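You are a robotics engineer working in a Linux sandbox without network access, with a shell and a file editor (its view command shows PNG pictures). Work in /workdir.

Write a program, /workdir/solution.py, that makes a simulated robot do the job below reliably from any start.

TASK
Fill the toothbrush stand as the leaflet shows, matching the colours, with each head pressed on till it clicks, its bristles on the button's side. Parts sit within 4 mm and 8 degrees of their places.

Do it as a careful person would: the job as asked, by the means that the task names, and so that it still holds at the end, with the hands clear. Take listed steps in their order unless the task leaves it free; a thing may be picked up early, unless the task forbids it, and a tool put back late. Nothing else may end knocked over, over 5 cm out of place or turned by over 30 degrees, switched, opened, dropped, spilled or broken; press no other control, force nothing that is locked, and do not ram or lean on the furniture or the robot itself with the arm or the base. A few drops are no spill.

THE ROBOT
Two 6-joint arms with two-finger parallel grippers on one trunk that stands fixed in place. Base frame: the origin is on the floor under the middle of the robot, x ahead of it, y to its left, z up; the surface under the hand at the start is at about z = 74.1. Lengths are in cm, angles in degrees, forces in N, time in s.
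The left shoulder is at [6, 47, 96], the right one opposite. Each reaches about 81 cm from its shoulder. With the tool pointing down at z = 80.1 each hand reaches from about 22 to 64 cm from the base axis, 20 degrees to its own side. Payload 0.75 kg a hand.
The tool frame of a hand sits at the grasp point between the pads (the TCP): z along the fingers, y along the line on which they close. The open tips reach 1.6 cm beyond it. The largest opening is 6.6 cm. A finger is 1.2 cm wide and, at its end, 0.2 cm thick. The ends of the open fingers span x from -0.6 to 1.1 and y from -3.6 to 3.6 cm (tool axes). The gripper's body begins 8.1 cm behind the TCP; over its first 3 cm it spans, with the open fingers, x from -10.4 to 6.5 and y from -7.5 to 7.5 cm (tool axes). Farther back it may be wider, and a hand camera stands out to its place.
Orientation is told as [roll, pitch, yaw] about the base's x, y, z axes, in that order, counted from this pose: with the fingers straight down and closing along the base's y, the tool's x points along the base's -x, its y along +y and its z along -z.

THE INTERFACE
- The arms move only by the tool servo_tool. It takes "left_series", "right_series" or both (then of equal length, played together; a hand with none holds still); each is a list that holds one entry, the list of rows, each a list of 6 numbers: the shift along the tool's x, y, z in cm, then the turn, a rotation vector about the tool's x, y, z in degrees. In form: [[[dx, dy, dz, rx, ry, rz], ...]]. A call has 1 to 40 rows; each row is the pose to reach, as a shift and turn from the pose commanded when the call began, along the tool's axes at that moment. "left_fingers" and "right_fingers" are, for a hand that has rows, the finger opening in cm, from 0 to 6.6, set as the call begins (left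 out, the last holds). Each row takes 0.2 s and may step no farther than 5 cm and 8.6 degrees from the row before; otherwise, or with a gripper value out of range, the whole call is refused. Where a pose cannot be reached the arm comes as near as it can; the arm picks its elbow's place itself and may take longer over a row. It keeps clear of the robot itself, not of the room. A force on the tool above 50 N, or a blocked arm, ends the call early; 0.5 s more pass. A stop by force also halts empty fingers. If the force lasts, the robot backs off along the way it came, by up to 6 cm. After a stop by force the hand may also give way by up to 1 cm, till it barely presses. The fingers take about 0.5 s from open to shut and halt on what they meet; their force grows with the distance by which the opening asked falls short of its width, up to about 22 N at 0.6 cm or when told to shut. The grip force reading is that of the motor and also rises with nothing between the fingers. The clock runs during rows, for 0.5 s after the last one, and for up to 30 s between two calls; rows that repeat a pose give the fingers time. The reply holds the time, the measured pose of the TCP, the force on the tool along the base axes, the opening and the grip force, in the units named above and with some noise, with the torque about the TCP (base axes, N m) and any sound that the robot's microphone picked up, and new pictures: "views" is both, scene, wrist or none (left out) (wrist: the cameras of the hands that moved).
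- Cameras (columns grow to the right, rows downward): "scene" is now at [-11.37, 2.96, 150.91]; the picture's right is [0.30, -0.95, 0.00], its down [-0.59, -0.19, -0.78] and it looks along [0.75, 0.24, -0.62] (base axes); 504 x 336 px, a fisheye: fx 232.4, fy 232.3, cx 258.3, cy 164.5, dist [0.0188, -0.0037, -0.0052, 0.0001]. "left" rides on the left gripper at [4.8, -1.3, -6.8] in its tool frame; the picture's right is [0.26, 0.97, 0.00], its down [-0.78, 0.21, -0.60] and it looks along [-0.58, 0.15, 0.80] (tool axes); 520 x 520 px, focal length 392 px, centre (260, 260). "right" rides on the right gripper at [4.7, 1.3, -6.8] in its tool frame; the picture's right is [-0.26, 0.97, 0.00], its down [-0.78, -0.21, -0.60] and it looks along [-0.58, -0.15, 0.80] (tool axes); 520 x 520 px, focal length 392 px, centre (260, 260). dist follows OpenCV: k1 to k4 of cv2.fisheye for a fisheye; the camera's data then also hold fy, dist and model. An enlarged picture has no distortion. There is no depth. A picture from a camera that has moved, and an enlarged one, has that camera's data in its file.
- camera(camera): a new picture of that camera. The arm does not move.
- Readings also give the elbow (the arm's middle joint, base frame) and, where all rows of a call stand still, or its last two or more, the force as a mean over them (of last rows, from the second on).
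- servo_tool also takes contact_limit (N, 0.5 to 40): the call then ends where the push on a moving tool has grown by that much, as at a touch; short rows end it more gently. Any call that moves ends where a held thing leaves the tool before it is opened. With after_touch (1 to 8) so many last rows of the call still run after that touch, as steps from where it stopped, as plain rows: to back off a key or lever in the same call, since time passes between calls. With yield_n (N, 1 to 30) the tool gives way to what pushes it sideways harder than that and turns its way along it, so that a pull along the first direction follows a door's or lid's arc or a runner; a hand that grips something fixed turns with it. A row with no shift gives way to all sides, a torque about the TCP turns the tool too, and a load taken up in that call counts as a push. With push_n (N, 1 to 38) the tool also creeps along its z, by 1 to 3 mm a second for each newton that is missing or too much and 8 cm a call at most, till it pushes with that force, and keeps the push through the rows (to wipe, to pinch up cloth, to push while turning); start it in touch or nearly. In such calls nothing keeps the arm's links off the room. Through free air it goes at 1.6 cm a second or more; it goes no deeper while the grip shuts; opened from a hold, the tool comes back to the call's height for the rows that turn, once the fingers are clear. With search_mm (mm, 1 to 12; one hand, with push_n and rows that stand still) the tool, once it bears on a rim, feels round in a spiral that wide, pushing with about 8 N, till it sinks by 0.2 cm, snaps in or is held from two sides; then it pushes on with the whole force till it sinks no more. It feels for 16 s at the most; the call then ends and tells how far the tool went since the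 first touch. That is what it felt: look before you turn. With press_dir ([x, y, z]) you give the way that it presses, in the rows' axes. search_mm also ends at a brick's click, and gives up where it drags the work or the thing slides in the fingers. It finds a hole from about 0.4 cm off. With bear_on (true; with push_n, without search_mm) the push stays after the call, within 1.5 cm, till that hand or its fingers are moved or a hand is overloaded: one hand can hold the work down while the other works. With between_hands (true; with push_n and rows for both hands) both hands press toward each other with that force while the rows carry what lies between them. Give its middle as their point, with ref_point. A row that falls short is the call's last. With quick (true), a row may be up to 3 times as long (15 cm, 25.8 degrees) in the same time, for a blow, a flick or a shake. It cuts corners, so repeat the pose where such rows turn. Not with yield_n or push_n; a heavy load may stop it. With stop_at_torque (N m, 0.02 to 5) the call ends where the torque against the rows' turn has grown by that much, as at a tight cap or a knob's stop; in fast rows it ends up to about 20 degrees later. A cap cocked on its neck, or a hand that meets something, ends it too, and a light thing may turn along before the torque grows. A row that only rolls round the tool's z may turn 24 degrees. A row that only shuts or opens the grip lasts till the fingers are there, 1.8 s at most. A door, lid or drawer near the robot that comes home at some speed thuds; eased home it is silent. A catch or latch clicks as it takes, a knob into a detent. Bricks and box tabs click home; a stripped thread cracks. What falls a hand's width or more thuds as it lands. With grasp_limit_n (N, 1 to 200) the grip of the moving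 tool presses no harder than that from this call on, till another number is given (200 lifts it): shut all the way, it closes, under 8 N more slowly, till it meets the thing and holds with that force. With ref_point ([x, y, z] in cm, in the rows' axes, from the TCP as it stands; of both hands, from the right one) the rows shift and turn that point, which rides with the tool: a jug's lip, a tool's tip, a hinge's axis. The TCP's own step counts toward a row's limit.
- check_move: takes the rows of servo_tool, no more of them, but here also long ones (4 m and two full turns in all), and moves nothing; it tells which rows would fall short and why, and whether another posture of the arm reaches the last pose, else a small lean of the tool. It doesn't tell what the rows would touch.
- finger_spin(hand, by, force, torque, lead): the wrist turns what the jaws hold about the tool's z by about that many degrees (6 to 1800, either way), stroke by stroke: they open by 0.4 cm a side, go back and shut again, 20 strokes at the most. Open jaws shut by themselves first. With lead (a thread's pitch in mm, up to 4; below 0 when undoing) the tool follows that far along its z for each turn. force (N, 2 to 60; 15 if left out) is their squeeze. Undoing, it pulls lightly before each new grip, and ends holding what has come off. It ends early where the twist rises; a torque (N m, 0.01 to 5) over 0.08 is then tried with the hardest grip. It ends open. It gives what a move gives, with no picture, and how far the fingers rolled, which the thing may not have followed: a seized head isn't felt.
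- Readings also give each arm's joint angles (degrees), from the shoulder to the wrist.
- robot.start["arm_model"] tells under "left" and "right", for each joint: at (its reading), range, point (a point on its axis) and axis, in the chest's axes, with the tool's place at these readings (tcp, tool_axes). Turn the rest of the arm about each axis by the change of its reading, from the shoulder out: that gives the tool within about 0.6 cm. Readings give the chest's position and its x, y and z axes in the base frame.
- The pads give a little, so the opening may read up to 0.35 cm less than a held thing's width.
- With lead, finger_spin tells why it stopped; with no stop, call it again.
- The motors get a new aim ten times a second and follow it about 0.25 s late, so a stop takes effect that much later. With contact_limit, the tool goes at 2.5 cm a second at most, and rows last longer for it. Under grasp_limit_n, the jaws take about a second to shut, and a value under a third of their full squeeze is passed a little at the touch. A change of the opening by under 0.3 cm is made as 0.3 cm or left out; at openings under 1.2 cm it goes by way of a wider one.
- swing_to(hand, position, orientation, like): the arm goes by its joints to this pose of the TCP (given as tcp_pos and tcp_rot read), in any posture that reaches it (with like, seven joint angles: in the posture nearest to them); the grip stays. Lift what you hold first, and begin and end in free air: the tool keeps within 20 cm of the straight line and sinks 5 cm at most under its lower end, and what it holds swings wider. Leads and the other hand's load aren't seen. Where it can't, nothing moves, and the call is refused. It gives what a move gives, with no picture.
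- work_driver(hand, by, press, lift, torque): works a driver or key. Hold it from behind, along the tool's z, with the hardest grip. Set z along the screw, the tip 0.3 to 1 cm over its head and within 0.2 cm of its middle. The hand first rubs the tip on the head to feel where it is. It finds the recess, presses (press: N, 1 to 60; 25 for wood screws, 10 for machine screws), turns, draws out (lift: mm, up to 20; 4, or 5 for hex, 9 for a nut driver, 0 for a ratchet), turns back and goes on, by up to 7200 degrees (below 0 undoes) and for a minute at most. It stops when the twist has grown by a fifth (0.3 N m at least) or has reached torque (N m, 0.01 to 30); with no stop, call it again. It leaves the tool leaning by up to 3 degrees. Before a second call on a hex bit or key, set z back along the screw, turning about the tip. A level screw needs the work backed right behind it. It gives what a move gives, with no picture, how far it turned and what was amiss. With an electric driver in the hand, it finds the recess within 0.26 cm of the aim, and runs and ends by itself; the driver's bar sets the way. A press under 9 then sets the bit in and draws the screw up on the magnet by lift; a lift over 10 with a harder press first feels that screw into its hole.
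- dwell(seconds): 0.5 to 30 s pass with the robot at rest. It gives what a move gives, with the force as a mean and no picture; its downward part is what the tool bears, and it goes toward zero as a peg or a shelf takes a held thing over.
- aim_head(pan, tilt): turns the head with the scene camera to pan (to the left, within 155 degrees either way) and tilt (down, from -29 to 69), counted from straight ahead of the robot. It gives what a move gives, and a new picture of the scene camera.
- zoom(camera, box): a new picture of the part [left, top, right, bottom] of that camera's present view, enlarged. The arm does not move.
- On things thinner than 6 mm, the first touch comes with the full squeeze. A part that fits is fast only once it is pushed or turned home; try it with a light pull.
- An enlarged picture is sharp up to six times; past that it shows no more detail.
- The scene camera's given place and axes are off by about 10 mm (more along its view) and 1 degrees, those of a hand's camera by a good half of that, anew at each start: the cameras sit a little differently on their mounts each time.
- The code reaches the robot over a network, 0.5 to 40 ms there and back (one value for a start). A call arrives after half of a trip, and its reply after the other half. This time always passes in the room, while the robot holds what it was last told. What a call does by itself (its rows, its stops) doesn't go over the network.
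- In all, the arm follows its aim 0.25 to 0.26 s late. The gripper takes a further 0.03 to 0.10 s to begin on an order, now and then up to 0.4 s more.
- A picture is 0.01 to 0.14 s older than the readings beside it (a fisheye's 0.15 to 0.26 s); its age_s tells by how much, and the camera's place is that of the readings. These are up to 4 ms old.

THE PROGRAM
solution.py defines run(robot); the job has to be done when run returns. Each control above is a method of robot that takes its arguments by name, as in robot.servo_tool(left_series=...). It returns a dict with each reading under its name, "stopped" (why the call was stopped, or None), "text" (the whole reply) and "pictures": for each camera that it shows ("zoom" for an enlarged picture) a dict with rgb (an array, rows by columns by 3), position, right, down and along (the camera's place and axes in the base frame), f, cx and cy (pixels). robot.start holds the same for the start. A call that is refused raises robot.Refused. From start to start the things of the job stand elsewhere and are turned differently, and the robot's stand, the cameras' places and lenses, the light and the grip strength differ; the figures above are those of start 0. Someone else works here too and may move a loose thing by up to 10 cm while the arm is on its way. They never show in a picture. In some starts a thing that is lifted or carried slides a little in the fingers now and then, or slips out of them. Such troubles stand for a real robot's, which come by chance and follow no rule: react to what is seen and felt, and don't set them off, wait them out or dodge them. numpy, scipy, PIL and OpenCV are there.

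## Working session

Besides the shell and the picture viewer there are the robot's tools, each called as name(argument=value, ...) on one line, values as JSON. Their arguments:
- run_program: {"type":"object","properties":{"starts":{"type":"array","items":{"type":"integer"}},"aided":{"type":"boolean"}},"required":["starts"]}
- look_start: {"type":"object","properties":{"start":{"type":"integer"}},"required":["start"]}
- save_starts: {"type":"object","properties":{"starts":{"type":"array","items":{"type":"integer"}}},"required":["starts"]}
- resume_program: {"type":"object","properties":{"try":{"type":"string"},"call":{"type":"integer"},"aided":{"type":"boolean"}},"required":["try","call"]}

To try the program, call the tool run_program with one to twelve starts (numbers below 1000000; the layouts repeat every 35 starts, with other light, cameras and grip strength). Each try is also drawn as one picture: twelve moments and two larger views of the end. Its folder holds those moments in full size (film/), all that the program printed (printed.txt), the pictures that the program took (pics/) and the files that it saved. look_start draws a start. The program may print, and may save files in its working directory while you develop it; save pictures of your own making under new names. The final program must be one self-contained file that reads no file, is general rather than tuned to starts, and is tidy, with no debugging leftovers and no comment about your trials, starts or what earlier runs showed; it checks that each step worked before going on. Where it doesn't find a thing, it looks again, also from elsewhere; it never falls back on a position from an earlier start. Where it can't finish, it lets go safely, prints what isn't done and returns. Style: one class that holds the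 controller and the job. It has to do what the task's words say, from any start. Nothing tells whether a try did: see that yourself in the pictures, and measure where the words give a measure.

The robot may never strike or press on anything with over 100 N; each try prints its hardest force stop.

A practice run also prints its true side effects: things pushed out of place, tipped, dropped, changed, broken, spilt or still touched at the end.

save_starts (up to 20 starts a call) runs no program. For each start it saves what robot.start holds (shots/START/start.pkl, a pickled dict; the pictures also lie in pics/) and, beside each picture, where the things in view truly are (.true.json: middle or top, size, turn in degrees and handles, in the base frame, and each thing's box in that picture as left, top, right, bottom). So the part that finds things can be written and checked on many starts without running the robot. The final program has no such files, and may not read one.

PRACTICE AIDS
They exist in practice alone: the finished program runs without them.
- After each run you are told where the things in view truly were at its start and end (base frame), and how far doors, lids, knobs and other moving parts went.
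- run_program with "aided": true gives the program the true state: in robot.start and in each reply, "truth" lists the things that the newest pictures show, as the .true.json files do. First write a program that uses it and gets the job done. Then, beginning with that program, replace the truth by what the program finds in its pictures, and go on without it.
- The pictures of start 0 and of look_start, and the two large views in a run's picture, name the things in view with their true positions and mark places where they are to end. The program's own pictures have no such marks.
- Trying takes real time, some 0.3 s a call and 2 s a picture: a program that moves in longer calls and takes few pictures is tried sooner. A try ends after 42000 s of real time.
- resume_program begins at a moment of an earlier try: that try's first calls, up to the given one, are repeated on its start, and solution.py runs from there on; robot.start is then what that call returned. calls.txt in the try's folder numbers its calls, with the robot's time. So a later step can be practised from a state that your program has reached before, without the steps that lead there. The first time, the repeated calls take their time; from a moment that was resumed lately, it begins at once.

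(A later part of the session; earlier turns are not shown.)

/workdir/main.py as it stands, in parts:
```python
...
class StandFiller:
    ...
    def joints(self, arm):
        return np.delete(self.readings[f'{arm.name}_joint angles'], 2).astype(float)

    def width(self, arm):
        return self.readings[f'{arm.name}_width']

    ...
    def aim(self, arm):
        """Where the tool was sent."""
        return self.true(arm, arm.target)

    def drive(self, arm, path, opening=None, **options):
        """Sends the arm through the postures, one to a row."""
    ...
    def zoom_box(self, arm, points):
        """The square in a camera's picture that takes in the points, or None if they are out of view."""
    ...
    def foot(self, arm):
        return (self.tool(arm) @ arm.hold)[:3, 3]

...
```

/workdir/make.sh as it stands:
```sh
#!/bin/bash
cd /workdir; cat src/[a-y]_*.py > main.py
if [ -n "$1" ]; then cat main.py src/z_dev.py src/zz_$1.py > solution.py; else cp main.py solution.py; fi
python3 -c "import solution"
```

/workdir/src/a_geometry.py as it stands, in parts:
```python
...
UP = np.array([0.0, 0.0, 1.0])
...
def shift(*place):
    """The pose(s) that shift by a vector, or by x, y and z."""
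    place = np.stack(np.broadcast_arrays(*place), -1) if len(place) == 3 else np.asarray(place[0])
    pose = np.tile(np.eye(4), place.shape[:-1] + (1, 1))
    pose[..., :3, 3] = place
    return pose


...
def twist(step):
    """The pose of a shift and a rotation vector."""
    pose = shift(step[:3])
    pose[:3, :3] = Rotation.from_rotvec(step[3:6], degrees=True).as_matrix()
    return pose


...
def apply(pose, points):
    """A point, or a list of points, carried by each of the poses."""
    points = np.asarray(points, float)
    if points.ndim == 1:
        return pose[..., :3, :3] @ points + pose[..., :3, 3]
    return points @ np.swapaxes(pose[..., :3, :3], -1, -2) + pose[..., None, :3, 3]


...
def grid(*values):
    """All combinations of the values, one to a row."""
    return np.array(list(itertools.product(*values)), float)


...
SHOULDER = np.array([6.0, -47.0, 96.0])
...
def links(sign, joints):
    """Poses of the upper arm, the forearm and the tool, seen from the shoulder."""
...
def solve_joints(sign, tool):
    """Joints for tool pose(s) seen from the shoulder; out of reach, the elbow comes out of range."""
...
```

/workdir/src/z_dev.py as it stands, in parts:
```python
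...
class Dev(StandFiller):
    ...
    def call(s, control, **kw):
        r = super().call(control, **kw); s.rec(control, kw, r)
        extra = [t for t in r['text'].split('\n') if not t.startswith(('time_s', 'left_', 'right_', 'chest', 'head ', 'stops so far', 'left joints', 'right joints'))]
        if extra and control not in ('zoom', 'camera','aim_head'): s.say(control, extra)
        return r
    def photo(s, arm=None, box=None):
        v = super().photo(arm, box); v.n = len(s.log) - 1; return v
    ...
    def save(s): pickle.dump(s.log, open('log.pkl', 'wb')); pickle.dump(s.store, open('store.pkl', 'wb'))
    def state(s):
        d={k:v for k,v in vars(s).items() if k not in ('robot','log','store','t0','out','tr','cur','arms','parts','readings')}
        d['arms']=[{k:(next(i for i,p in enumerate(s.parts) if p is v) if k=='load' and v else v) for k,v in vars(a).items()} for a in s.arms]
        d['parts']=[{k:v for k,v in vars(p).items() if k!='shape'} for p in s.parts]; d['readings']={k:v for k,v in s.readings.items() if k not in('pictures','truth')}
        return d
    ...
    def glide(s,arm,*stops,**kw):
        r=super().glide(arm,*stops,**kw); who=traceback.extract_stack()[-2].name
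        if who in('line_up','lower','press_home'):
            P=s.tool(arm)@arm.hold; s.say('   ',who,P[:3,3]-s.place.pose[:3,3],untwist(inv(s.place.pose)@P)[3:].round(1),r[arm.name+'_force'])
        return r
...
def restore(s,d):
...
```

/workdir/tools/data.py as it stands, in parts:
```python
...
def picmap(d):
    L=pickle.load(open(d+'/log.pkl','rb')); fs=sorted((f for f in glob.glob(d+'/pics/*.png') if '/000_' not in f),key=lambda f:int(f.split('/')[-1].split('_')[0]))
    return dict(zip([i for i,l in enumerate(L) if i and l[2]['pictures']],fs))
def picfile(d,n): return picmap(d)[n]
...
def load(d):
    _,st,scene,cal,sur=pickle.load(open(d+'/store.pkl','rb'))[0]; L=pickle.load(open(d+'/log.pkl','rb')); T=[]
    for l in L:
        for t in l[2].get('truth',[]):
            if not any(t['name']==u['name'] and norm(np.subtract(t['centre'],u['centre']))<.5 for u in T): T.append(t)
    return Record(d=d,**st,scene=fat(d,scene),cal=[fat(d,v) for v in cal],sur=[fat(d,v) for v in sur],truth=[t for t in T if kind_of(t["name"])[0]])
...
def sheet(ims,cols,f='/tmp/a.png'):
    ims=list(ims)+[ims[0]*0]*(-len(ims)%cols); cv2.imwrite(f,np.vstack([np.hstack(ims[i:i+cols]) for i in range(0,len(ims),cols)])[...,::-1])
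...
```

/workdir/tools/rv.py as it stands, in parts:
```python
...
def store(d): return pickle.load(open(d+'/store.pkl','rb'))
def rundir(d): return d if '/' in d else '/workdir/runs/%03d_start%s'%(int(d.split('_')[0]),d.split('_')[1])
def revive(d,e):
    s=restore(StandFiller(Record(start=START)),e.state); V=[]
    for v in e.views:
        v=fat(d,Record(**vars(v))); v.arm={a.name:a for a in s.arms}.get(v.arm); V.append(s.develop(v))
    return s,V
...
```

```bash
cd /workdir && ./make.sh full && cat > /tmp/t.py <<'EOF'
import sys; sys.path.insert(0,'/workdir/tools')
from rv import *
for d,n in (('18_2',892),('18_4',937),('18_9',692)):
    d=rundir(d); L=pickle.load(open(d+'/log.pkl','rb'))
    e=[e for e in store(d) if e.what=='put' and e.n==n-1][0]; s,_=revive(d,e); arm=next(a for a in s.arms if a.load)
    print(d,L[n][0],L[n][2]['stopped'])
    for k in (n-6,n-5,n-1,n): r=L[k][2]; print(k,L[k][0],{a[len(arm.name)+1:]:b for a,b in r.items() if a.startswith(arm.name)}, r.get('time_s'))
    rows=np.array(L[n][1][arm.name+'_series'][0]); print(len(rows))
    for i,row in enumerate(rows[:9]):
        P=arm.command@twist(row); q=solve_joints(arm.sign,inv(arm.shoulder)@P); print(i+1,P[:3,3],q)
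EOF
python3 /tmp/t.py
```

```text
/workdir/runs/018_start2 servo_tool stopped in row 6 (right hand): the arm was blocked; the commanded pose is now the measured one
886 servo_tool {'tcp_pos': [36.39, 6.9, 77.36], 'tcp_rot': [-0.4, -28.5, 29.8], 'force': [-2.6, -4.9, 1.7], 'wrist_torque': [0.12, 0.0, 0.04], 'width': 2.89, 'gripper_force': 0.0, 'joint angles': [65.9, 53.3, 0.0, 65.1, -25.8, 41.2, 52.7], 'elbow': [17.29, -21.78, 109.18], "joints allow a turn about the tool's z of": [120.0, -220.0]} 1454.7
887 servo_tool {'tcp_pos': [36.52, 6.82, 77.4], 'tcp_rot': [-0.5, -28.5, 29.6], 'force': [-2.6, -5.6, 2.6], 'mean force': [-2.38, -5.91, 1.43], 'wrist_torque': [0.06, -0.03, 0.05], 'width': 1.26, 'gripper_force': 32.1, 'joint angles': [65.8, 53.3, 0.0, 65.0, -25.8, 41.3, 52.7], 'elbow': [17.29, -21.78, 109.18], "joints allow a turn about the tool's z of": [120.0, -220.0]} 1457.0
891 zoom {} None
892 servo_tool {'tcp_pos': [35.32, 6.34, 78.11], 'tcp_rot': [-0.7, -22.0, 29.2], 'force': [-2.5, -1.3, 4.3], 'wrist_torque': [-0.26, 0.18, -0.08], 'width': 1.26, 'gripper_force': 32.7, 'joint angles': [65.6, 53.1, 0.0, 61.7, -17.9, 49.0, 46.4], 'elbow': [17.38, -21.92, 109.2], "joints allow a turn about the tool's z of": [120.0, -220.0]} 1461.7
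24
1 [36.44  7.74 82.91] [ 65.99  48.18  64.04 -23.18  44.61  50.2 ]
2 [36.23  7.88 83.9 ] [ 66.08  47.36  63.48 -22.06  45.83  49.44]
3 [35.88  8.07 85.42] [ 66.22  46.12  62.63 -20.33  47.7   48.26]
4 [35.37  8.27 87.3 ] [ 66.39  44.59  61.58 -18.22  49.99  46.82]
5 [34.76  8.44 89.3 ] [ 66.58  42.96  60.46 -15.96  52.43  45.29]
6 [34.11  8.55 91.18] [ 66.75  41.43  59.41 -13.85  54.72  43.85]
7 [33.53  8.61 92.73] [ 66.9   40.19  58.55 -12.12  56.59  42.68]
8 [33.13  8.64 93.74] [ 66.99  39.37  58.   -11.    57.8   41.91]
9 [32.99  8.64 94.09] [ 67.02  39.09  57.8  -10.61  58.23  41.65]
/workdir/runs/018_start4 servo_tool stopped in row 4 (right hand): the force on the tool passed its limit at 50 N (the readings are from after the stop); the commanded pose is now the measured one
931 servo_tool {'tcp_pos': [39.04, 12.2, 76.86], 'tcp_rot': [-4.3, -37.1, 36.5], 'force': [-2.5, -7.9, 2.1], 'wrist_torque': [0.06, -0.02, 0.08], 'width': 2.91, 'gripper_force': 0.0, 'joint angles': [67.1, 65.1, 0.0, 45.5, -32.7, 43.3, 50.9], 'elbow': [17.6, -19.61, 103.28], "joints allow a turn about the tool's z of": [120.0, -220.0]} 1523.7
932 servo_tool {'tcp_pos': [39.28, 12.13, 76.91], 'tcp_rot': [-4.4, -37.0, 36.2], 'force': [-2.7, -7.2, 1.5], 'mean force': [-2.68, -7.62, 1.68], 'wrist_torque': [0.09, -0.07, 0.06], 'width': 1.29, 'gripper_force': 32.7, 'joint angles': [66.9, 65.3, 0.0, 44.8, -32.4, 43.8, 50.6], 'elbow': [17.69, -19.6, 103.1], "joints allow a turn about the tool's z of": [120.0, -220.0]} 1526.0
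936 zoom {} None
937 servo_tool {'tcp_pos': [38.55, 11.67, 77.18], 'tcp_rot': [-4.8, -34.9, 37.1], 'force': [-4.1, -6.7, 1.1], 'wrist_torque': [-0.18, 0.06, 0.01], 'width': 1.23, 'gripper_force': 33.0, 'joint angles': [67.1, 63.8, 0.0, 46.5, -30.3, 45.0, 48.4], 'elbow': [17.48, -19.8, 103.9], "joints allow a turn about the tool's z of": [120.0, -220.0]} 1530.6
34
1 [39.08 12.54 81.92] [ 67.11  59.78  46.39 -30.8   45.69  48.75]
2 [39.03 12.43 82.73] [ 67.13  58.74  46.85 -30.54  46.28  48.39]
3 [38.94 12.22 84.02] [ 67.15  57.06  47.59 -30.13  47.23  47.81]
4 [38.79 11.9  85.7 ] [ 67.18  54.86  48.57 -29.58  48.47  47.05]
5 [38.58 11.46 87.66] [ 67.21  52.26  49.72 -28.93  49.95  46.15]
6 [38.31 10.9  89.79] [ 67.25  49.4   50.99 -28.22  51.56  45.16]
7 [37.98 10.25 91.93] [ 67.28  46.46  52.3  -27.49  53.23  44.14]
8 [37.61  9.55 93.97] [ 67.32  43.6   53.56 -26.78  54.84  43.16]
9 [37.24  8.84 95.79] [ 67.35  41.    54.72 -26.13  56.32  42.26]
/workdir/runs/018_start9 servo_tool stopped in row 6 (left hand): the force on the tool passed its limit at 50 N (the readings are from after the stop); the commanded pose is now the measured one
686 servo_tool {'tcp_pos': [43.31, -10.73, 77.13], 'tcp_rot': [-4.4, -35.4, -19.8], 'force': [-3.8, 6.4, 1.3], 'wrist_torque': [-0.1, -0.07, -0.04], 'width': 2.75, 'gripper_force': 0.1, 'joint angles': [62.8, 68.2, 0.0, 37.7, -27.4, 47.2, 55.5], 'elbow': [19.81, 20.29, 101.59], "joints allow a turn about the tool's z of": [230.0, -120.0]} 1081.8
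687 servo_tool {'tcp_pos': [43.41, -10.64, 77.16], 'tcp_rot': [-4.3, -35.5, -19.3], 'force': [-4.1, 7.9, 1.9], 'mean force': [-4.11, 7.63, 2.2], 'wrist_torque': [-0.07, -0.04, -0.01], 'width': 1.23, 'gripper_force': 32.8, 'joint angles': [62.7, 68.3, 0.0, 37.5, -27.8, 47.5, 56.1], 'elbow': [19.8, 20.3, 101.5], "joints allow a turn about the tool's z of": [230.0, -120.0]} 1084.1
691 zoom {} None
692 servo_tool {'tcp_pos': [41.07, -8.25, 77.56], 'tcp_rot': [0.3, -32.0, -22.8], 'force': [-11.2, 18.3, 6.4], 'wrist_torque': [0.19, 0.18, -0.02], 'width': 1.25, 'gripper_force': 32.7, 'joint angles': [63.7, 61.1, 0.0, 49.9, -28.3, 47.6, 56.3], 'elbow': [18.9, 20.91, 105.29], "joints allow a turn about the tool's z of": [230.0, -120.0]} 1088.8
23
1 [ 43.5  -11.03  82.36] [ 62.82  63.05  38.48 -26.71  49.79  54.16]
2 [ 43.16 -10.82  83.22] [ 63.02  60.85  41.27 -27.11  49.15  54.62]
3 [ 42.62 -10.25  84.39] [ 63.25  57.55  45.45 -27.55  48.68  55.15]
4 [42.03 -9.38 85.69] [ 63.37  53.66  50.38 -27.78  48.12  55.77]
5 [41.37 -8.38 86.94] [ 63.48  49.78  55.31 -28.01  47.56  56.39]
6 [40.77 -7.44 87.95] [ 63.58  46.48  59.49 -28.21  47.09  56.91]
7 [40.35 -6.77 88.59] [ 63.65  44.28  62.28 -28.34  46.77  57.26]
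8 [40.19 -6.53 88.81] [ 63.67  43.5   63.26 -28.38  46.66  57.39]
9 [40.19 -6.53 88.81] [ 63.67  43.5   63.26 -28.38  46.66  57.39]
```

```bash
cd /workdir && cat > /tmp/t.py <<'EOF'
import sys; sys.path.insert(0,'/workdir/tools')
from rv import *
for d,n,a in (('18_2',892,'right'),('18_4',937,'right'),('18_9',692,'left')):
    d=rundir(d); L=pickle.load(open(d+'/log.pkl','rb'))
    for k in range(n-16,n+6):
        r=L[k][2]
        if a+'_tcp_pos' in r: print(k,L[k][0],r[a+'_tcp_pos'],r[a+'_joint angles'],r[a+'_force'],r['time_s'])
    print(L[n][2]['text'][-600:])
EOF
python3 /tmp/t.py; ls runs/018_start2 runs/018_start2/film; sed -n 886,895p runs/018_start2/calls.txt | cut -c1-200
```

```text
877 servo_tool [42.33, -21.07, 99.79] [34.9, 7.3, 0.0, 94.3, 1.5, 62.4, -0.7] [-2.7, -1.7, -1.0] 1443.0
878 servo_tool [34.2, 4.9, 82.36] [66.2, 41.9, 0.0, 76.9, -22.8, 38.8, 46.0] [-1.8, -3.9, 0.5] 1448.6
882 servo_tool [36.29, 6.57, 78.15] [65.4, 51.2, 0.0, 67.5, -24.5, 39.8, 49.4] [-3.1, -4.2, 1.0] 1452.9
886 servo_tool [36.39, 6.9, 77.36] [65.9, 53.3, 0.0, 65.1, -25.8, 41.2, 52.7] [-2.6, -4.9, 1.7] 1454.7
887 servo_tool [36.52, 6.82, 77.4] [65.8, 53.3, 0.0, 65.0, -25.8, 41.3, 52.7] [-2.6, -5.6, 2.6] 1457.0
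888 servo_tool [36.32, 6.72, 77.65] [65.7, 53.2, 0.0, 64.1, -23.7, 43.3, 50.7] [9.9, 17.7, -15.3] 1459.7
892 servo_tool [35.32, 6.34, 78.11] [65.6, 53.1, 0.0, 61.7, -17.9, 49.0, 46.4] [-2.5, -1.3, 4.3] 1461.7
893 swing_to [35.21, 6.2, 77.69] [65.6, 53.5, 0.0, 61.8, -18.0, 49.0, 46.5] [0.0, 0.7, 1.2] 1462.5
894 servo_tool [35.59, 5.1, 79.24] [62.4, 46.0, 0.0, 74.7, -10.8, 34.9, 22.3] [3.0, 6.0, -2.0] 1464.9
_tcp_pos: [35.32, 6.34, 78.11]
right_tcp_rot: [-0.7, -22.0, 29.2]
right_force: [-2.5, -1.3, 4.3]
right_wrist_torque: [-0.26, 0.18, -0.08]
right_width: 1.26
right_gripper_force: 32.7
right_joint angles: [65.6, 53.1, 0.0, 61.7, -17.9, 49.0, 46.4]
right_elbow: [17.38, -21.92, 109.2]
right joints allow a turn about the tool's z of: [120.0, -220.0]
chest position: [-0.01, -0.01, 95.98]
chest axes: [[1.0, 0.0, 0.0001], [0.0, 1.0, 0.0001], [-0.0001, -0.0001, 1.0]]
head pan, tilt: [0.1, 52.0]
stops so far: 1
stopped in row 6 (right hand): the arm was blocked; the commanded pose is now the measured one
922 servo_tool [45.22, -21.69, 97.83] [35.0, 11.0, 0.0, 93.6, -6.1, 57.9, -4.2] [-3.2, -2.2, -0.2] 1511.9
923 servo_tool [36.48, 9.78, 80.96] [66.7, 50.6, 0.0, 65.9, -29.5, 34.3, 42.9] [-0.8, -4.8, 1.7] 1517.6
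927 servo_tool [38.73, 11.43, 77.52] [66.5, 61.3, 0.0, 51.5, -31.5, 40.2, 48.2] [-2.3, -6.4, 1.2] 1521.8
931 servo_tool [39.04, 12.2, 76.86] [67.1, 65.1, 0.0, 45.5, -32.7, 43.3, 50.9] [-2.5, -7.9, 2.1] 1523.7
932 servo_tool [39.28, 12.13, 76.91] [66.9, 65.3, 0.0, 44.8, -32.4, 43.8, 50.6] [-2.7, -7.2, 1.5] 1526.0
933 servo_tool [38.96, 11.81, 77.08] [66.8, 64.2, 0.0, 46.2, -31.0, 44.1, 49.4] [15.1, 27.3, -15.2] 1528.8
937 servo_tool [38.55, 11.67, 77.18] [67.1, 63.8, 0.0, 46.5, -30.3, 45.0, 48.4] [-4.1, -6.7, 1.1] 1530.6
938 swing_to [38.54, 11.66, 77.18] [67.1, 63.7, 0.0, 46.6, -30.6, 45.0, 48.6] [0.1, -1.8, 4.8] 1531.4
939 servo_tool [37.29, 4.31, 78.87] [62.1, 48.3, 0.0, 70.5, -16.3, 40.4, 25.5] [3.1, 6.1, -2.1] 1533.8
, 1.1]
right_wrist_torque: [-0.18, 0.06, 0.01]
right_width: 1.23
right_gripper_force: 33.0
right_joint angles: [67.1, 63.8, 0.0, 46.5, -30.3, 45.0, 48.4]
right_elbow: [17.48, -19.8, 103.9]
right joints allow a turn about the tool's z of: [120.0, -220.0]
chest position: [-0.02, -0.0, 96.0]
chest axes: [[1.0, -0.0001, 0.0001], [0.0001, 1.0, 0.0001], [-0.0001, -0.0001, 1.0]]
head pan, tilt: [0.1, 52.0]
stops so far: 1, the hardest at 50 N
stopped in row 4 (right hand): the force on the tool passed its limit at 50 N (the readings are from after the stop); the commanded pose is now the measured one
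677 servo_tool [50.87, 21.31, 99.78] [30.1, 19.8, 0.0, 76.7, -0.9, 65.7, -0.5] [-2.9, 2.2, -0.6] 1070.3
678 servo_tool [40.75, -8.84, 80.94] [63.4, 54.3, 0.0, 58.3, -28.6, 39.5, 54.1] [-0.5, -1.3, 1.6] 1076.2
682 servo_tool [42.81, -10.26, 77.74] [62.9, 64.9, 0.0, 43.4, -28.2, 44.8, 55.6] [-3.5, 6.0, 1.8] 1079.9
686 servo_tool [43.31, -10.73, 77.13] [62.8, 68.2, 0.0, 37.7, -27.4, 47.2, 55.5] [-3.8, 6.4, 1.3] 1081.8
687 servo_tool [43.41, -10.64, 77.16] [62.7, 68.3, 0.0, 37.5, -27.8, 47.5, 56.1] [-4.1, 7.9, 1.9] 1084.1
688 servo_tool [43.03, -10.45, 77.37] [62.9, 67.7, 0.0, 37.9, -26.7, 48.8, 54.9] [10.8, -18.3, -11.4] 1086.8
692 servo_tool [41.07, -8.25, 77.56] [63.7, 61.1, 0.0, 49.9, -28.3, 47.6, 56.3] [-11.2, 18.3, 6.4] 1088.8
693 swing_to [41.08, -8.24, 77.56] [63.8, 61.2, 0.0, 49.7, -28.5, 47.8, 56.2] [-2.5, 3.8, 9.7] 1089.6
694 servo_tool [40.83, -7.65, 77.71] [60.1, 53.8, 0.0, 65.4, -18.1, 28.7, 35.2] [10.6, -18.5, -11.8] 1091.7
2, 0.0]
right_wrist_torque: [0.04, -0.09, 0.01]
right_width: 6.6
right_gripper_force: 0.1
right_joint angles: [-22.6, -37.1, 0.0, 125.5, 39.9, 87.7, -90.7]
right_elbow: [-6.29, -41.9, 123.5]
left joints allow a turn about the tool's z of: [230.0, -120.0]
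chest position: [-0.03, 0.03, 96.0]
chest axes: [[1.0, 0.0001, 0.0002], [-0.0001, 1.0, -0.0002], [-0.0002, 0.0002, 1.0]]
head pan, tilt: [0.0, 52.0]
stops so far: 1, the hardest at 50 N
stopped in row 6 (left hand): the force on the tool passed its limit at 50 N (the readings are from after the stop); the commanded pose is now the measured one
runs/018_start2:
calls.txt
dev.txt
film
film.png
log.pkl
pano126.jpg
pano169.jpg
pano215.jpg
pano264.jpg
pano309.jpg
pano366.jpg
pano412.jpg
pano455.jpg
pano496.jpg
pano539.jpg
pano585.jpg
pano602.jpg
pano654.jpg
pano7.jpg
pano700.jpg
pano745.jpg
pano784.jpg
pano823.jpg
pano866.jpg
pano916.jpg
pics
printed.txt
solution.py
store.pkl

runs/018_start2/film:
00_0s.png
01_39s.png
02_96s.png
03_150s.png
04_291s.png
05_412s.png
06_639s.png
07_888s.png
08_1103s.png
09_1293s.png
10_1590s.png
11_1775s.png
886 1454.7 s servo_tool
887 1457.0 s servo_tool
888 1459.7 s servo_tool
889 1459.8 s zoom
890 1459.8 s zoom
891 1459.8 s zoom
892 1461.7 s servo_tool
893 1462.5 s swing_to
894 1464.9 s servo_tool
895 1464.9 s zoom
```

```bash
cd /workdir && cat > /tmp/t.py <<'EOF'
import sys; sys.path.insert(0,'/workdir/tools')
from rv import *
import matplotlib
R=[]
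for st in (1,2,4,5,6,9,10,11,12,13):
    d=rundir('18_%d'%st); L=pickle.load(open(d+'/log.pkl','rb'))
    pr={int(l.split()[0][1:]) for l in open(d+'/dev.txt') if l[0]=='#' and (' lower ' in l or 'press_home' in l)}
    last={}
    for k,l in enumerate(L):
        r=l[2]
        for a,sg in (('left',-1),('right',1)):
            if a+'_series' in l[1]:
                q=np.delete(r[a+'_joint angles'],2); f=np.array(r[a+'_force']); p=np.array(r[a+'_tcp_pos'])
                if k not in pr and a in last: R.append((st,k,sg,*q,*f,*p,norm((p-SHOULDER*(1,sg,1))[:2]),q[1]-last[a][1]))
                last[a]=q
R=np.array(R); np.save('/tmp/R.npy',R)
np.set_printoptions(precision=1)
for r in R[norm(R[:,9:12],axis=1)>15]: print(r)
EOF
sed -i 's/^import matplotlib//' /tmp/t.py; python3 /tmp/t.py | awk '{$1=$1};1' | head -60
```

```text
[ 1. 894. -1. 66.5 49.5 57.2 -3.5 24. -0.6 0. -1.5 31.7 34.6 -17.5 89.3 70.6 14.5]
[ 2. 888. 1. 65.7 53.2 64.1 -23.7 43.3 50.7 9.9 17.7 -15.3 36.3 6.7 77.7 61.7 -0.1]
[ 2. 1080. 1. 11.6 37.6 80.5 4. 48.4 0.5 -3.9 0. 27.8 58.9 -35.1 82.6 54.2 -6.9]
[ 4. 933. 1. 66.8 64.2 46.2 -31. 44.1 49.4 15.1 27.3 -15.2 39. 11.8 77.1 67.4 -1.1]
[ 5. 871. -1. 50.8 40.6 52.7 -5.3 70.1 14.7 0.6 -2.2 15.8 45.1 1.8 94.1 59.8 -0.2]
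[ 5. 894. -1. 50.7 35.1 64. -5.3 58.3 17.2 1.5 -2. 15.1 44.9 2. 94. 59.5 -0.3]
[ 6. 832. -1. 52.8 23.7 96.8 -11.5 29.3 27. 5.5 -1. 42.1 40. 5.5 88.8 53.6 -9.3]
[ 9. 688. -1. 62.9 67.7 37.9 -26.7 48.8 54.9 10.8 -18.3 -11.4 43. -10.4 77.4 68.4 -0.6]
[ 9. 692. -1. 63.7 61.1 49.9 -28.3 47.6 56.3 -11.2 18.3 6.4 41.1 -8.2 77.6 65.4 -6.6]
[ 9. 694. -1. 60.1 53.8 65.4 -18.1 28.7 35.2 10.6 -18.5 -11.8 40.8 -7.7 77.7 64.8 -7.3]
[ 9. 1367. -1. 57.9 45.1 70.2 -10.1 37. 26.7 -1.2 2. 17.3 40.7 -4.3 82.7 62. 23.8]
[ 9. 1371. -1. 56.9 46.1 69.6 -12.1 34.7 27.2 1.6 3.5 27.1 42.2 -4.3 82.4 62.8 1. ]
[ 9. 1372. -1. 58.7 44. 75.7 -16.8 26.4 32.2 -5.4 10.6 42.4 40.7 -5. 82.2 62.5 -2.1]
[ 11. 797. -1. 44.8 45.1 47.4 3.2 79.2 -36.2 4.5 -4.2 15.2 46.6 5.1 91.9 58.3 0.5]
[ 11. 799. -1. 44.8 44.6 48.9 3.4 78.2 -36.6 1.4 -4.9 14.2 46.5 5.2 91.7 58.2 0.1]
[ 12. 771. 1. 48.8 37.8 54.9 -6.5 77.6 24.4 4.3 4. 14.5 44.9 -6. 95.1 56.5 -0.2]
[ 12. 772. 1. 49. 37.7 55.3 -6.7 77.2 25. 3.6 3.3 14.5 44.7 -5.9 95. 56.5 -0.1]
[ 12. 1004. -1. 61.3 38.8 70.9 -9. 29.9 16.6 -0.3 3.6 31.5 38.4 -9. 90.4 64.7 18.2]
[ 12. 1008. -1. 61. 40.8 69.9 -9.9 25.7 16.7 3.6 -3.2 37. 39.4 -10. 89.9 66. 2. ]
```

```bash
cd /workdir && cat > tools/raw.py <<'EOF'
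"""raw.py [size cols] run_start n n ...: raw pictures"""
import sys; sys.path.insert(0,'/workdir/tools')
from rv import *
size,cols=int(sys.argv[1]),int(sys.argv[2]); ims=[]
for a in sys.argv[3:]:
    if '_' in a: d=rundir(a); continue
    for n in range(int(a.split('-')[0]),int(a.split('-')[-1])+1):
        if n not in picmap(d): continue
        f=picfile(d,n); im=cv2.imread(f)[...,::-1]; k=size/max(im.shape[:2]); im=cv2.resize(im,None,fx=k,fy=k,interpolation=cv2.INTER_AREA); o=np.zeros((size,size,3),np.uint8); o[:im.shape[0],:im.shape[1]]=im
        cv2.putText(o,str(n),(2,12),0,.45,(255,255,0)); ims.append(o)
sheet(ims,cols)
EOF
python3 tools/raw.py 260 6 18_2 883-891 18_4 928-936 18_9 683-691 695-697
```

```text
(no output)
```

View /tmp/a.png

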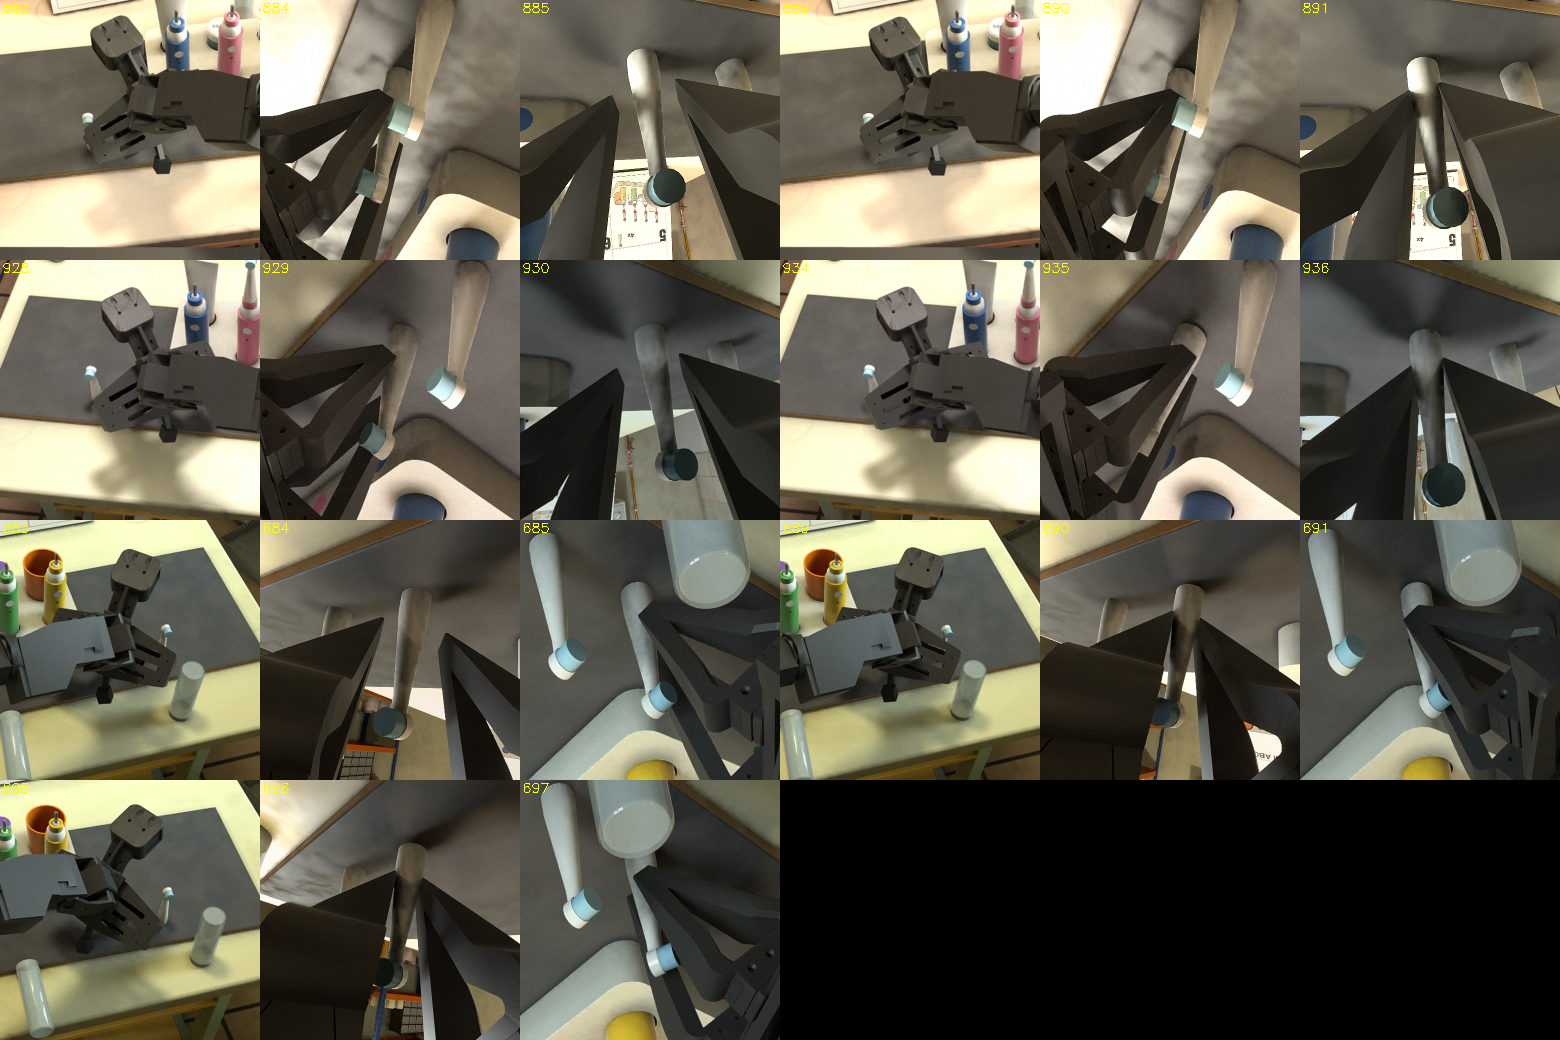

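```bash
cd /workdir && cat > /tmp/t.py <<'EOF'
import sys; sys.path.insert(0,'/workdir/tools')
from rv import *
R=np.load('/tmp/R.npy'); np.set_printoptions(precision=1)
q=R[:,3:9]; u,f,t=links(1,q); rad=lambda p: p[:,0]*np.cos(np.radians(q[:,0]))+p[:,1]*np.sin(np.radians(q[:,0]))
el=rad(f[:,:3,3]); wr=rad(apply(t,[0,0,-20])); hd=rad(apply(t,[0,0,-12])); g=(1.5*el/2+1.0*(el+wr)/2+.7*wr+1.0*hd)*.0981
fr=R[:,9]*np.cos(np.radians(q[:,0]))+R[:,2]*R[:,10]*np.sin(np.radians(q[:,0])); t2=(fr*(96-R[:,14])-(-R[:,11])*-R[:,15]*-1*-1)/100
t2=(fr*(R[:,14]-96)-R[:,11]*R[:,15])/100
for st in (1,2,4,5,6,9,10,11,12,13):
    i=np.flatnonzero((R[:,0]==st)&((R[:,16]<-.05))); i=i[np.argsort(-g[i])[:6]]
    print(st,' | '.join('#%d g%.1f J1 %.0f J2 %.0f d%.1f t%.1f'%(R[k,1],g[k],q[k,0],q[k,1],R[k,16],t2[k]) for k in i))
EOF
python3 /tmp/t.py
```

```text
1 #802 g16.4 J1 60 J2 61 d-2.0 t1.1 | #228 g16.3 J1 57 J2 59 d-0.6 t-0.4 | #231 g16.2 J1 57 J2 59 d-0.7 t0.3 | #236 g16.2 J1 57 J2 58 d-2.4 t1.5 | #618 g16.2 J1 67 J2 60 d-3.2 t0.5 | #243 g16.0 J1 62 J2 62 d-0.1 t-0.8
2 #191 g16.6 J1 45 J2 60 d-2.1 t1.2 | #571 g16.3 J1 56 J2 57 d-0.1 t-0.1 | #572 g16.3 J1 56 J2 56 d-0.5 t0.3 | #89 g16.0 J1 8 J2 57 d-1.6 t1.9 | #248 g16.0 J1 54 J2 57 d-0.2 t0.0 | #250 g15.9 J1 54 J2 57 d-0.1 t0.7
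4 #191 g16.6 J1 53 J2 59 d-0.2 t-0.9 | #502 g16.5 J1 60 J2 61 d-2.7 t0.7 | #102 g16.5 J1 46 J2 62 d-0.4 t-1.0 | #508 g16.5 J1 60 J2 60 d-0.4 t-0.1 | #99 g16.5 J1 46 J2 61 d-0.7 t-0.8 | #506 g16.5 J1 60 J2 60 d-1.5 t-2.8
5 #327 g16.8 J1 50 J2 69 d-1.0 t0.5 | #260 g16.6 J1 32 J2 63 d-1.9 t2.5 | #589 g16.2 J1 62 J2 53 d-0.4 t-0.1 | #590 g16.2 J1 62 J2 52 d-0.4 t-1.2 | #192 g16.0 J1 55 J2 53 d-12.5 t0.3 | #328 g15.9 J1 52 J2 52 d-16.5 t0.8
6 #692 g16.3 J1 60 J2 54 d-1.4 t-1.3 | #691 g16.3 J1 42 J2 55 d-7.3 t-0.0 | #323 g16.3 J1 41 J2 61 d-0.3 t1.2 | #269 g16.3 J1 41 J2 62 d-0.5 t-1.1 | #272 g16.2 J1 41 J2 62 d-0.3 t0.3 | #317 g16.1 J1 40 J2 59 d-0.5 t-1.5
9 #688 g16.7 J1 63 J2 68 d-0.6 t3.8 | #310 g16.4 J1 50 J2 58 d-0.6 t-0.2 | #185 g16.3 J1 49 J2 57 d-0.7 t-1.2 | #692 g16.2 J1 64 J2 61 d-6.6 t-0.2 | #99 g16.1 J1 40 J2 56 d-0.2 t-0.7 | #191 g15.9 J1 50 J2 52 d-6.5 t1.0
10 #197 g16.4 J1 47 J2 60 d-0.4 t1.6 | #199 g16.4 J1 47 J2 60 d-0.2 t0.8 | #190 g16.4 J1 47 J2 59 d-2.7 t-0.1 | #232 g16.3 J1 18 J2 64 d-2.3 t1.5 | #186 g16.2 J1 22 J2 61 d-0.7 t1.1 | #205 g16.2 J1 47 J2 57 d-3.9 t-0.1
11 #416 g16.9 J1 57 J2 68 d-1.0 t0.1 | #414 g16.9 J1 57 J2 68 d-0.5 t-1.8 | #406 g16.7 J1 58 J2 64 d-0.9 t-0.3 | #403 g16.7 J1 58 J2 64 d-5.0 t-1.6 | #409 g16.7 J1 58 J2 64 d-1.7 t2.0 | #725 g16.5 J1 50 J2 56 d-0.1 t-0.4
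12 #143 g16.2 J1 46 J2 56 d-0.1 t0.1 | #177 g16.2 J1 26 J2 60 d-0.2 t0.5 | #316 g16.2 J1 57 J2 54 d-0.1 t-0.5 | #171 g16.1 J1 26 J2 59 d-0.2 t-1.3 | #314 g16.1 J1 57 J2 54 d-0.2 t1.4 | #658 g16.0 J1 59 J2 49 d-3.1 t0.6
13 #314 g16.1 J1 57 J2 54 d-0.8 t0.1 | #227 g15.9 J1 57 J2 55 d-0.2 t-0.9 | #98 g15.7 J1 48 J2 52 d-0.3 t-0.9 | #1029 g15.7 J1 74 J2 52 d-1.8 t1.8 | #362 g15.3 J1 60 J2 47 d-7.6 t1.0 | #472 g15.3 J1 62 J2 52 d-2.2 t1.1
```

```bash
cd /workdir && cat > /tmp/t.py <<'EOF'
import sys; sys.path.insert(0,'/workdir/tools')
from rv import *
np.set_printoptions(precision=1); A=[]
for st in (1,2,4,5,6,9,10,11,12,13):
    d=rundir('18_%d'%st); S=store(d); L=pickle.load(open(d+'/log.pkl','rb'))
    for e in S:
        if e.what!='put': continue
        for a in e.state['arms']:
            if a['load'] is None or a['adrift']: continue
            r=e.state['readings']; q=np.delete(r[a['name']+'_joint angles'],2); u,f,t=links(1,q*(0,1,1,1,1,1)); el=f[0,3]; wr=apply(t,[0,0,-20])[0]; hd=apply(t,[0,0,-12])[0]
            g=(1.5*el/2+1.0*(el+wr)/2+.7*wr+1.0*hd)*.0981
            A.append((q[1]-a['target'][1]-a['lead'][1],st,e.n,r['time_s'],a['name'],e.state['parts'][a['load']]['kind'],g,q,q-a['target']-a['lead'],np.array(r[a['name']+'_force']),np.array(r[a['name']+'_wrist_torque'])*100))
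for x in sorted(A,key=lambda x:-x[0])[:14]: print(*['%.1f'%v if isinstance(v,float) else v for v in x[1:]])
print()
for x in sorted(A,key=lambda x:-x[6])[:22]: print(*['%.1f'%v if isinstance(v,float) else v for v in x[1:]])
EOF
python3 /tmp/t.py | awk '{$1=$1};1'
```

```text
2 891 1459.7 right head 15.4 [ 65.7 53.2 64.1 -23.7 43.3 50.7] [-0.3 4.7 -0.1 -0.1 -0.9 0.2] [ 9.9 17.7 -15.3] [ 43. -23. 8.]
4 936 1528.8 right head 16.5 [ 66.8 64.2 46.2 -31. 44.1 49.4] [-0.3 4.1 -0. -0.1 -1.4 0.5] [ 15.1 27.3 -15.2] [ 48. -26. 5.]
9 691 1086.8 left head 16.7 [ 62.9 67.7 37.9 -26.7 48.8 54.9] [ 0.1 3.9 0.6 -0.1 -1.3 1.1] [ 10.8 -18.3 -11.4] [-46. -26. -10.]
11 1524 2463.1 right head 16.0 [51.4 51.5 37.5 0.7 62.6 4.5] [-0.2 3.2 -0.9 0.2 1. -0.1] [-1.7 -1.3 -2. ] [ 5. -12. 2.]
9 472 783.5 right handle 15.7 [39.4 50.3 51.6 -4.9 55.4 9.8] [-0.1 3. 0.5 -0.3 0.4 0.1] [ 2.3 1.3 -4.3] [ 2. -10. -3.]
11 1355 2202.8 right head 15.6 [51.5 46.8 48.2 0.5 52.8 4.4] [-0.1 3. 0.2 -0.1 0.4 0. ] [ 0.5 1. -2.6] [ 3. -7. 1.]
9 388 662.6 right handle 15.4 [ 30.4 48.8 59.4 12.4 51.5 -36.3] [-0.1 2.9 0.2 0. 0.5 -0.3] [ 1. 0.2 -4.9] [ 7. -7. -1.]
2 92 224.2 right floss 16.0 [ 7.5 57.2 51. 29. 60.2 -64.8] [-0. 2.9 -0. -0.1 0.3 0.1] [ 1.4 1.2 -3.5] [ 0. -6. -4.]
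5 263 467.2 left tube 16.6 [ 32.2 63. 42.3 -19.9 42.5 29.1] [ 0. 2.9 0.6 0.3 0.2 -0.4] [ 3.1 -1.8 -4.4] [-3. -7. -2.]
11 1022 1708.3 right head 16.2 [ 47.8 54.5 32.7 13.7 67.9 -25.9] [ 0. 2.8 0.5 -0. -0.1 -0.3] [ 2.3 2.2 -1.8] [ 8. -3. 1.]
11 1682 2730.9 right head 16.1 [ 46.7 52. 38.6 18.2 62.2 -28.6] [ 0.1 2.8 0.6 -0.1 0.1 0.1] [ 2.2 1.3 -1.5] [ 9. -7. -4.]
11 1721 2782.3 right head 14.7 [ 37.8 47.9 73. -31.8 42.5 69.1] [-0.3 2.8 -0.2 0.4 0.4 -0.2] [ 3.1 1.5 -2.7] [ 2. -5. 6.]
11 1564 2514.8 right head 14.6 [ 32.2 46.4 76.4 33.6 32.2 -51.3] [-0.3 2.7 -0.4 0.1 0.3 -0.6] [ 5.4 3. -3.2] [ 5. -8. -7.]
4 269 506.1 left tube 15.8 [ 24.2 56.2 57. 30.5 44.5 -57.9] [-0.1 2.7 0.4 -0.1 0.2 -0.1] [ 2.9 -1.6 -4.3] [ -6. -11. 9.]

9 691 1086.8 left head 16.7 [ 62.9 67.7 37.9 -26.7 48.8 54.9] [ 0.1 3.9 0.6 -0.1 -1.3 1.1] [ 10.8 -18.3 -11.4] [-46. -26. -10.]
5 263 467.2 left tube 16.6 [ 32.2 63. 42.3 -19.9 42.5 29.1] [ 0. 2.9 0.6 0.3 0.2 -0.4] [ 3.1 -1.8 -4.4] [-3. -7. -2.]
2 194 392.9 right timer 16.6 [44.6 60.3 45. 1.5 31.5 -0.1] [ 0. 2.4 0.9 0. -0.3 -0.2] [ 3.7 4.8 -2.7] [ 5. -7. -2.]
4 936 1528.8 right head 16.5 [ 66.8 64.2 46.2 -31. 44.1 49.4] [-0.3 4.1 -0. -0.1 -1.4 0.5] [ 15.1 27.3 -15.2] [ 48. -26. 5.]
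1 805 1310.1 right head 16.4 [59.6 60.8 42.8 -1. 54.4 7.3] [ 0.1 2.5 0.8 -0.3 -0.2 0.4] [ 1.5 2.4 -2.4] [ 9. -2. -1.]
10 235 466.0 left timer 16.3 [ 17.7 64. 39.7 55.3 79. -96.6] [-0.1 2.4 1.1 -0. -0.4 -0.3] [ 2.4 -1.3 -2.9] [-6. -6. 11.]
11 1022 1708.3 right head 16.2 [ 47.8 54.5 32.7 13.7 67.9 -25.9] [ 0. 2.8 0.5 -0. -0.1 -0.3] [ 2.3 2.2 -1.8] [ 8. -3. 1.]
12 180 355.5 right mug 16.2 [26.3 59.5 33. -2.5 88.6 44.4] [ 0. 2.3 0.7 0. -0.1 -0.2] [ 5.5 2.8 -2.1] [ 2. -2. 1.]
10 189 389.2 right floss 16.2 [ 22.4 61.3 36. 12.9 92.3 -127.1] [-0.1 2.4 1. -0.1 -0.6 -0.2] [ 3. 0.7 -2.8] [ 7. -7. 2.]
11 1857 3015.8 right head 16.2 [49.4 53.3 33.3 6.7 66.4 -8.2] [-0.1 2.6 -1.4 -0. 1.3 0.2] [-3.9 -3.9 -2.7] [13. -4. -2.]
1 621 1051.5 left ring 16.2 [ 66.8 60.1 55. -25.7 28.1 34.7] [ 0.1 2.4 0.4 -0.5 -0.4 0.4] [ 1.7 -6.6 -2.5] [-11. -4. -6.]
11 673 1103.6 left ring 16.1 [ 59.2 58.9 49.7 -13.8 53.7 37.2] [ 0. 2.5 0.5 0. 0.1 -0.3] [ 2.4 -2.4 -2.9] [-6. -6. -3.]
11 1682 2730.9 right head 16.1 [ 46.7 52. 38.6 18.2 62.2 -28.6] [ 0.1 2.8 0.6 -0.1 0.1 0.1] [ 2.2 1.3 -1.5] [ 9. -7. -4.]
11 1524 2463.1 right head 16.0 [51.4 51.5 37.5 0.7 62.6 4.5] [-0.2 3.2 -0.9 0.2 1. -0.1] [-1.7 -1.3 -2. ] [ 5. -12. 2.]
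6 310 557.0 left floss 16.0 [ 40.1 57.8 37.1 -7.5 90.5 129.6] [-0. 1.9 1.9 0.3 -0.8 0.1] [ 0.9 -0.3 -1.5] [-6. -3. -1.]
2 92 224.2 right floss 16.0 [ 7.5 57.2 51. 29. 60.2 -64.8] [-0. 2.9 -0. -0.1 0.3 0.1] [ 1.4 1.2 -3.5] [ 0. -6. -4.]
12 224 419.4 left tube 16.0 [ 13.4 64.5 50.1 65.5 76.3 -111.1] [-0.1 2.4 0.5 -0. -0.4 -0.4] [ 7.3 -1.8 -4.2] [-4. 0. 12.]
6 690 1079.9 right ring 15.9 [ 28.8 62.4 49.9 45. 77.5 -104.1] [-0. 2.6 -0.1 -0.3 -0. -0. ] [ 4.3 2.4 -2.5] [ 7. -7. -10.]
9 561 915.1 left ring 15.9 [ 59.1 56. 57.4 -11. 38.7 28.1] [-0. 2.3 0.6 -0.4 -0.5 0.4] [ 2.8 -6.2 -2.3] [-6. -2. -4.]
4 269 506.1 left tube 15.8 [ 24.2 56.2 57. 30.5 44.5 -57.9] [-0.1 2.7 0.4 -0.1 0.2 -0.1] [ 2.9 -1.6 -4.3] [ -6. -11. 9.]
2 289 554.8 left tube 15.8 [ 55.4 55.1 52.3 -39. 65. 85.1] [ 0.1 2.7 0.7 0.2 -0.1 0.2] [ 0.4 -0.7 -4. ] [-3. -5. -8.]
9 744 1177.5 left head 15.8 [ 59.8 54.7 58.8 -11.4 36.7 27.5] [-0.1 2.6 0.4 0.2 0.2 -0.1] [ 2.1 -4.4 -1.6] [11. 7. 2.]
```

```bash
cd /workdir && cat > tools/tr.py <<'EOF'
"""tr.py run_start from to x y radius: true places near a point"""
import sys; sys.path.insert(0,'/workdir/tools')
from rv import *
d=rundir(sys.argv[1]); a,b=map(int,sys.argv[2:4]); x,y,R=map(float,sys.argv[4:7]); L=pickle.load(open(d+'/log.pkl','rb')); seen=set()
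for k in range(a,min(b+1,len(L))):
    for t in L[k][2].get('truth') or []:
        c=t.get('centre',t.get('top'))
        if c and np.hypot(c[0]-x,c[1]-y)<R:
            s=' '.join(str(v) if kk in('name','centre','size') else '%s=%s'%(kk,v) for kk,v in t.items() if kk not in('box','boxes','camera'))
            if s not in seen: print(k,s[:170]); seen.add(s)
EOF
python3 tools/tr.py 18_9 676 745 42 -11 4.5; echo; python3 tools/tr.py 18_2 876 950 36 8 3;  echo; python3 tools/tr.py 18_4 920 950 39 10 6
```

```text
940 new brush head [35.3, 6.4, 78.1] [1.6, 1.8, 7.1] yaw=-71.0 tilt=0 foot_top_z=[74.5, 81.6]
947 new brush head [35.5, 6.3, 78.1] [1.6, 1.8, 7.1] yaw=-71.0 tilt=0 foot_top_z=[74.5, 81.6]
948 new brush head [35.5, 6.1, 80.2] [1.6, 1.8, 7.1] yaw=-71.0 tilt=1 foot_top_z=[76.6, 83.8]
```

```bash
cd /workdir && cat >> src/z_dev.py <<'EOF'
    def resume(s,d,what,n):
        r0=dict(s.readings); restore(s,[e for e in pickle.load(open('/workdir/runs/%s/store.pkl'%d,'rb')) if e.what==what and e.n==n][0].state); s.readings.update(r0)
EOF
cat > src/zz_stuck.py <<'EOF'
    def work(s):
        s.resume('018_start9','put',691)
        arm=s.arms[0]
        def rep(t): r=s.readings; print(t,s.foot(arm),r['left_force'],r['left_wrist_torque'],s.width(arm),s.joints(arm)-arm.target-arm.lead)
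        rep('start')
        s.photo(s.arms[1]); s.photo(arm); s.photo()
        for a in s.arms: s.photo(a,s.zoom_box(a,s.foot(arm)+grid((-2,2),(-2,2),(-1,2))))
        s.call('dwell',seconds=5); rep('dwell')
        s.glide(arm,shift(-1.2*UP)@s.aim(arm)); rep('down')
        s.glide(arm,shift(2*UP)@s.aim(arm)); rep('up')
        s.glide(arm,shift(-2*UP)@s.aim(arm)); rep('down')
        s.drive(arm,[arm.target]*8,0,grasp_limit_n=8); rep('soft')
        s.glide(arm,shift(2*UP)@s.aim(arm)); rep('up')
EOF
./make.sh stuck
```

```text
(no output)
```

resume_program(try="018_start9", call=691, aided=true)

```text
start 9: the program ran to its end; ended at 1101 s after 11 calls; force stops 0; side effects: ts head2 is still touched; picture: runs/019_start9/film.png
truly, at the start (base frame, cm): blue toothbrush handle middle [58.3, -12.9, 81.6], turned -76.0 degrees; brush head cover middle [57.1, 18.9, 78.2], turned 90.0 degrees; pink toothbrush handle middle [48.6, 24.6, 81.6], turned -76.0 degrees; pink marker ring middle [42.3, 24.0, 74.8], turned 77.0 degrees; brush head cover middle [36.2, -18.4, 78.2], turned -38.0 degrees; green toothbrush handle middle [57.0, -7.8, 81.6], turned -76.0 degrees; green marker ring middle [41.6, -8.4, 74.8], turned -99.0 degrees; brush head cover middle [33.3, 32.8, 79.0], turned 134.0 degrees; yellow toothbrush handle middle [47.3, 29.7, 81.6], turned -76.0 degrees; brush head cover middle [30.0, 2.7, 74.8], turned 99.0 degrees; mint toothpaste tube middle [53.6, 41.9, 79.7], turned 95.0 degrees; dental floss dispenser middle [40.5, -29.4, 75.8], turned 5.0 degrees; sand timer middle [24.1, 29.9, 77.4], turned -45.0 degrees; tooth mug middle [60.4, -26.6, 78.0], turned -118.0 degrees; new brush head middle [43.0, -11.4, 77.7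], turned -76.0 degrees; new brush head middle [44.3, -16.5, 77.7], turned -76.0 degrees
truly, at the end (base frame, cm): blue toothbrush handle middle [44.1, 16.1, 82.1], turned -77.0 degrees; blue marker ring middle [44.1, 16.1, 87.0], turned 103.0 degrees; brush head cover middle [57.1, 18.9, 78.2], turned 90.0 degrees; pink toothbrush handle middle [45.7, 10.0, 82.1], turned -77.0 degrees; pink marker ring middle [45.7, 10.1, 87.0], turned 136.0 degrees; brush head cover middle [36.2, -18.4, 78.2], turned -38.0 degrees; green toothbrush handle middle [47.2, 4.0, 82.1], turned -76.0 degrees; yellow toothbrush handle middle [48.8, -2.1, 82.1], turned -77.0 degrees; yellow marker ring middle [48.7, -2.1, 87.0], turned 177.0 degrees; brush head cover middle [30.0, 2.7, 74.8], turned 99.0 degrees; mint toothpaste tube middle [49.8, 17.5, 81.1], turned 100.0 degrees; dental floss dispenser middle [51.4, 11.3, 77.2], turned 47.0 degrees; tooth mug middle [54.3, -0.6, 78.5], turned -115.0 degrees; new brush head middle [34.5, 21.2, 77.7], turned -76.0 degrees; new brush head middle [33.2, 26.3, 77.7], turned -76.0 degrees; new brush head middle [42.9, -11.2, 80.2], turned -76.0 degrees
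start [ 42.37 -11.53  74.49] [10.1, -17.7, -12.4] [-0.48, -0.3, -0.09] 1.23 [ 0.15  3.88  0.61 -0.13 -1.32  1.12]
dwell [ 42.34 -11.48  74.62] [8.9, -16.0, -9.8] [-0.41, -0.21, -0.07] 1.23 [ 0.15  3.78  0.61 -0.03 -1.12  0.92]
down [ 42.46 -11.56  74.68] [-1.2, -0.4, -0.5] [0.06, 0.02, -0.02] 1.23 [0.26 1.52 0.66 0.26 0.15 0.11]
up [ 42.62 -11.51  77.  ] [4.2, -8.9, -1.8] [0.1, 0.1, 0.04] 1.23 [ 0.03  2.39  0.6   0.14  0.14 -0.17]
down [ 42.69 -11.63  75.72] [-3.3, 4.7, 0.9] [0.09, 0.07, 0.06] 1.23 [ 0.06  0.52  0.76  0.66  0.35 -0.59]
soft [ 42.74 -11.72  75.78] [-1.3, 3.0, 1.3] [0.12, 0.1, 0.05] 1.27 [ 0.06  0.52  0.76  0.56  0.15 -0.39]
up [ 42.63 -11.42  76.79] [1.1, -2.4, -2.1] [-0.02, -0.04, -0.01] 1.27 [ 0.03  2.69  0.4   0.24  0.34 -0.27]
```

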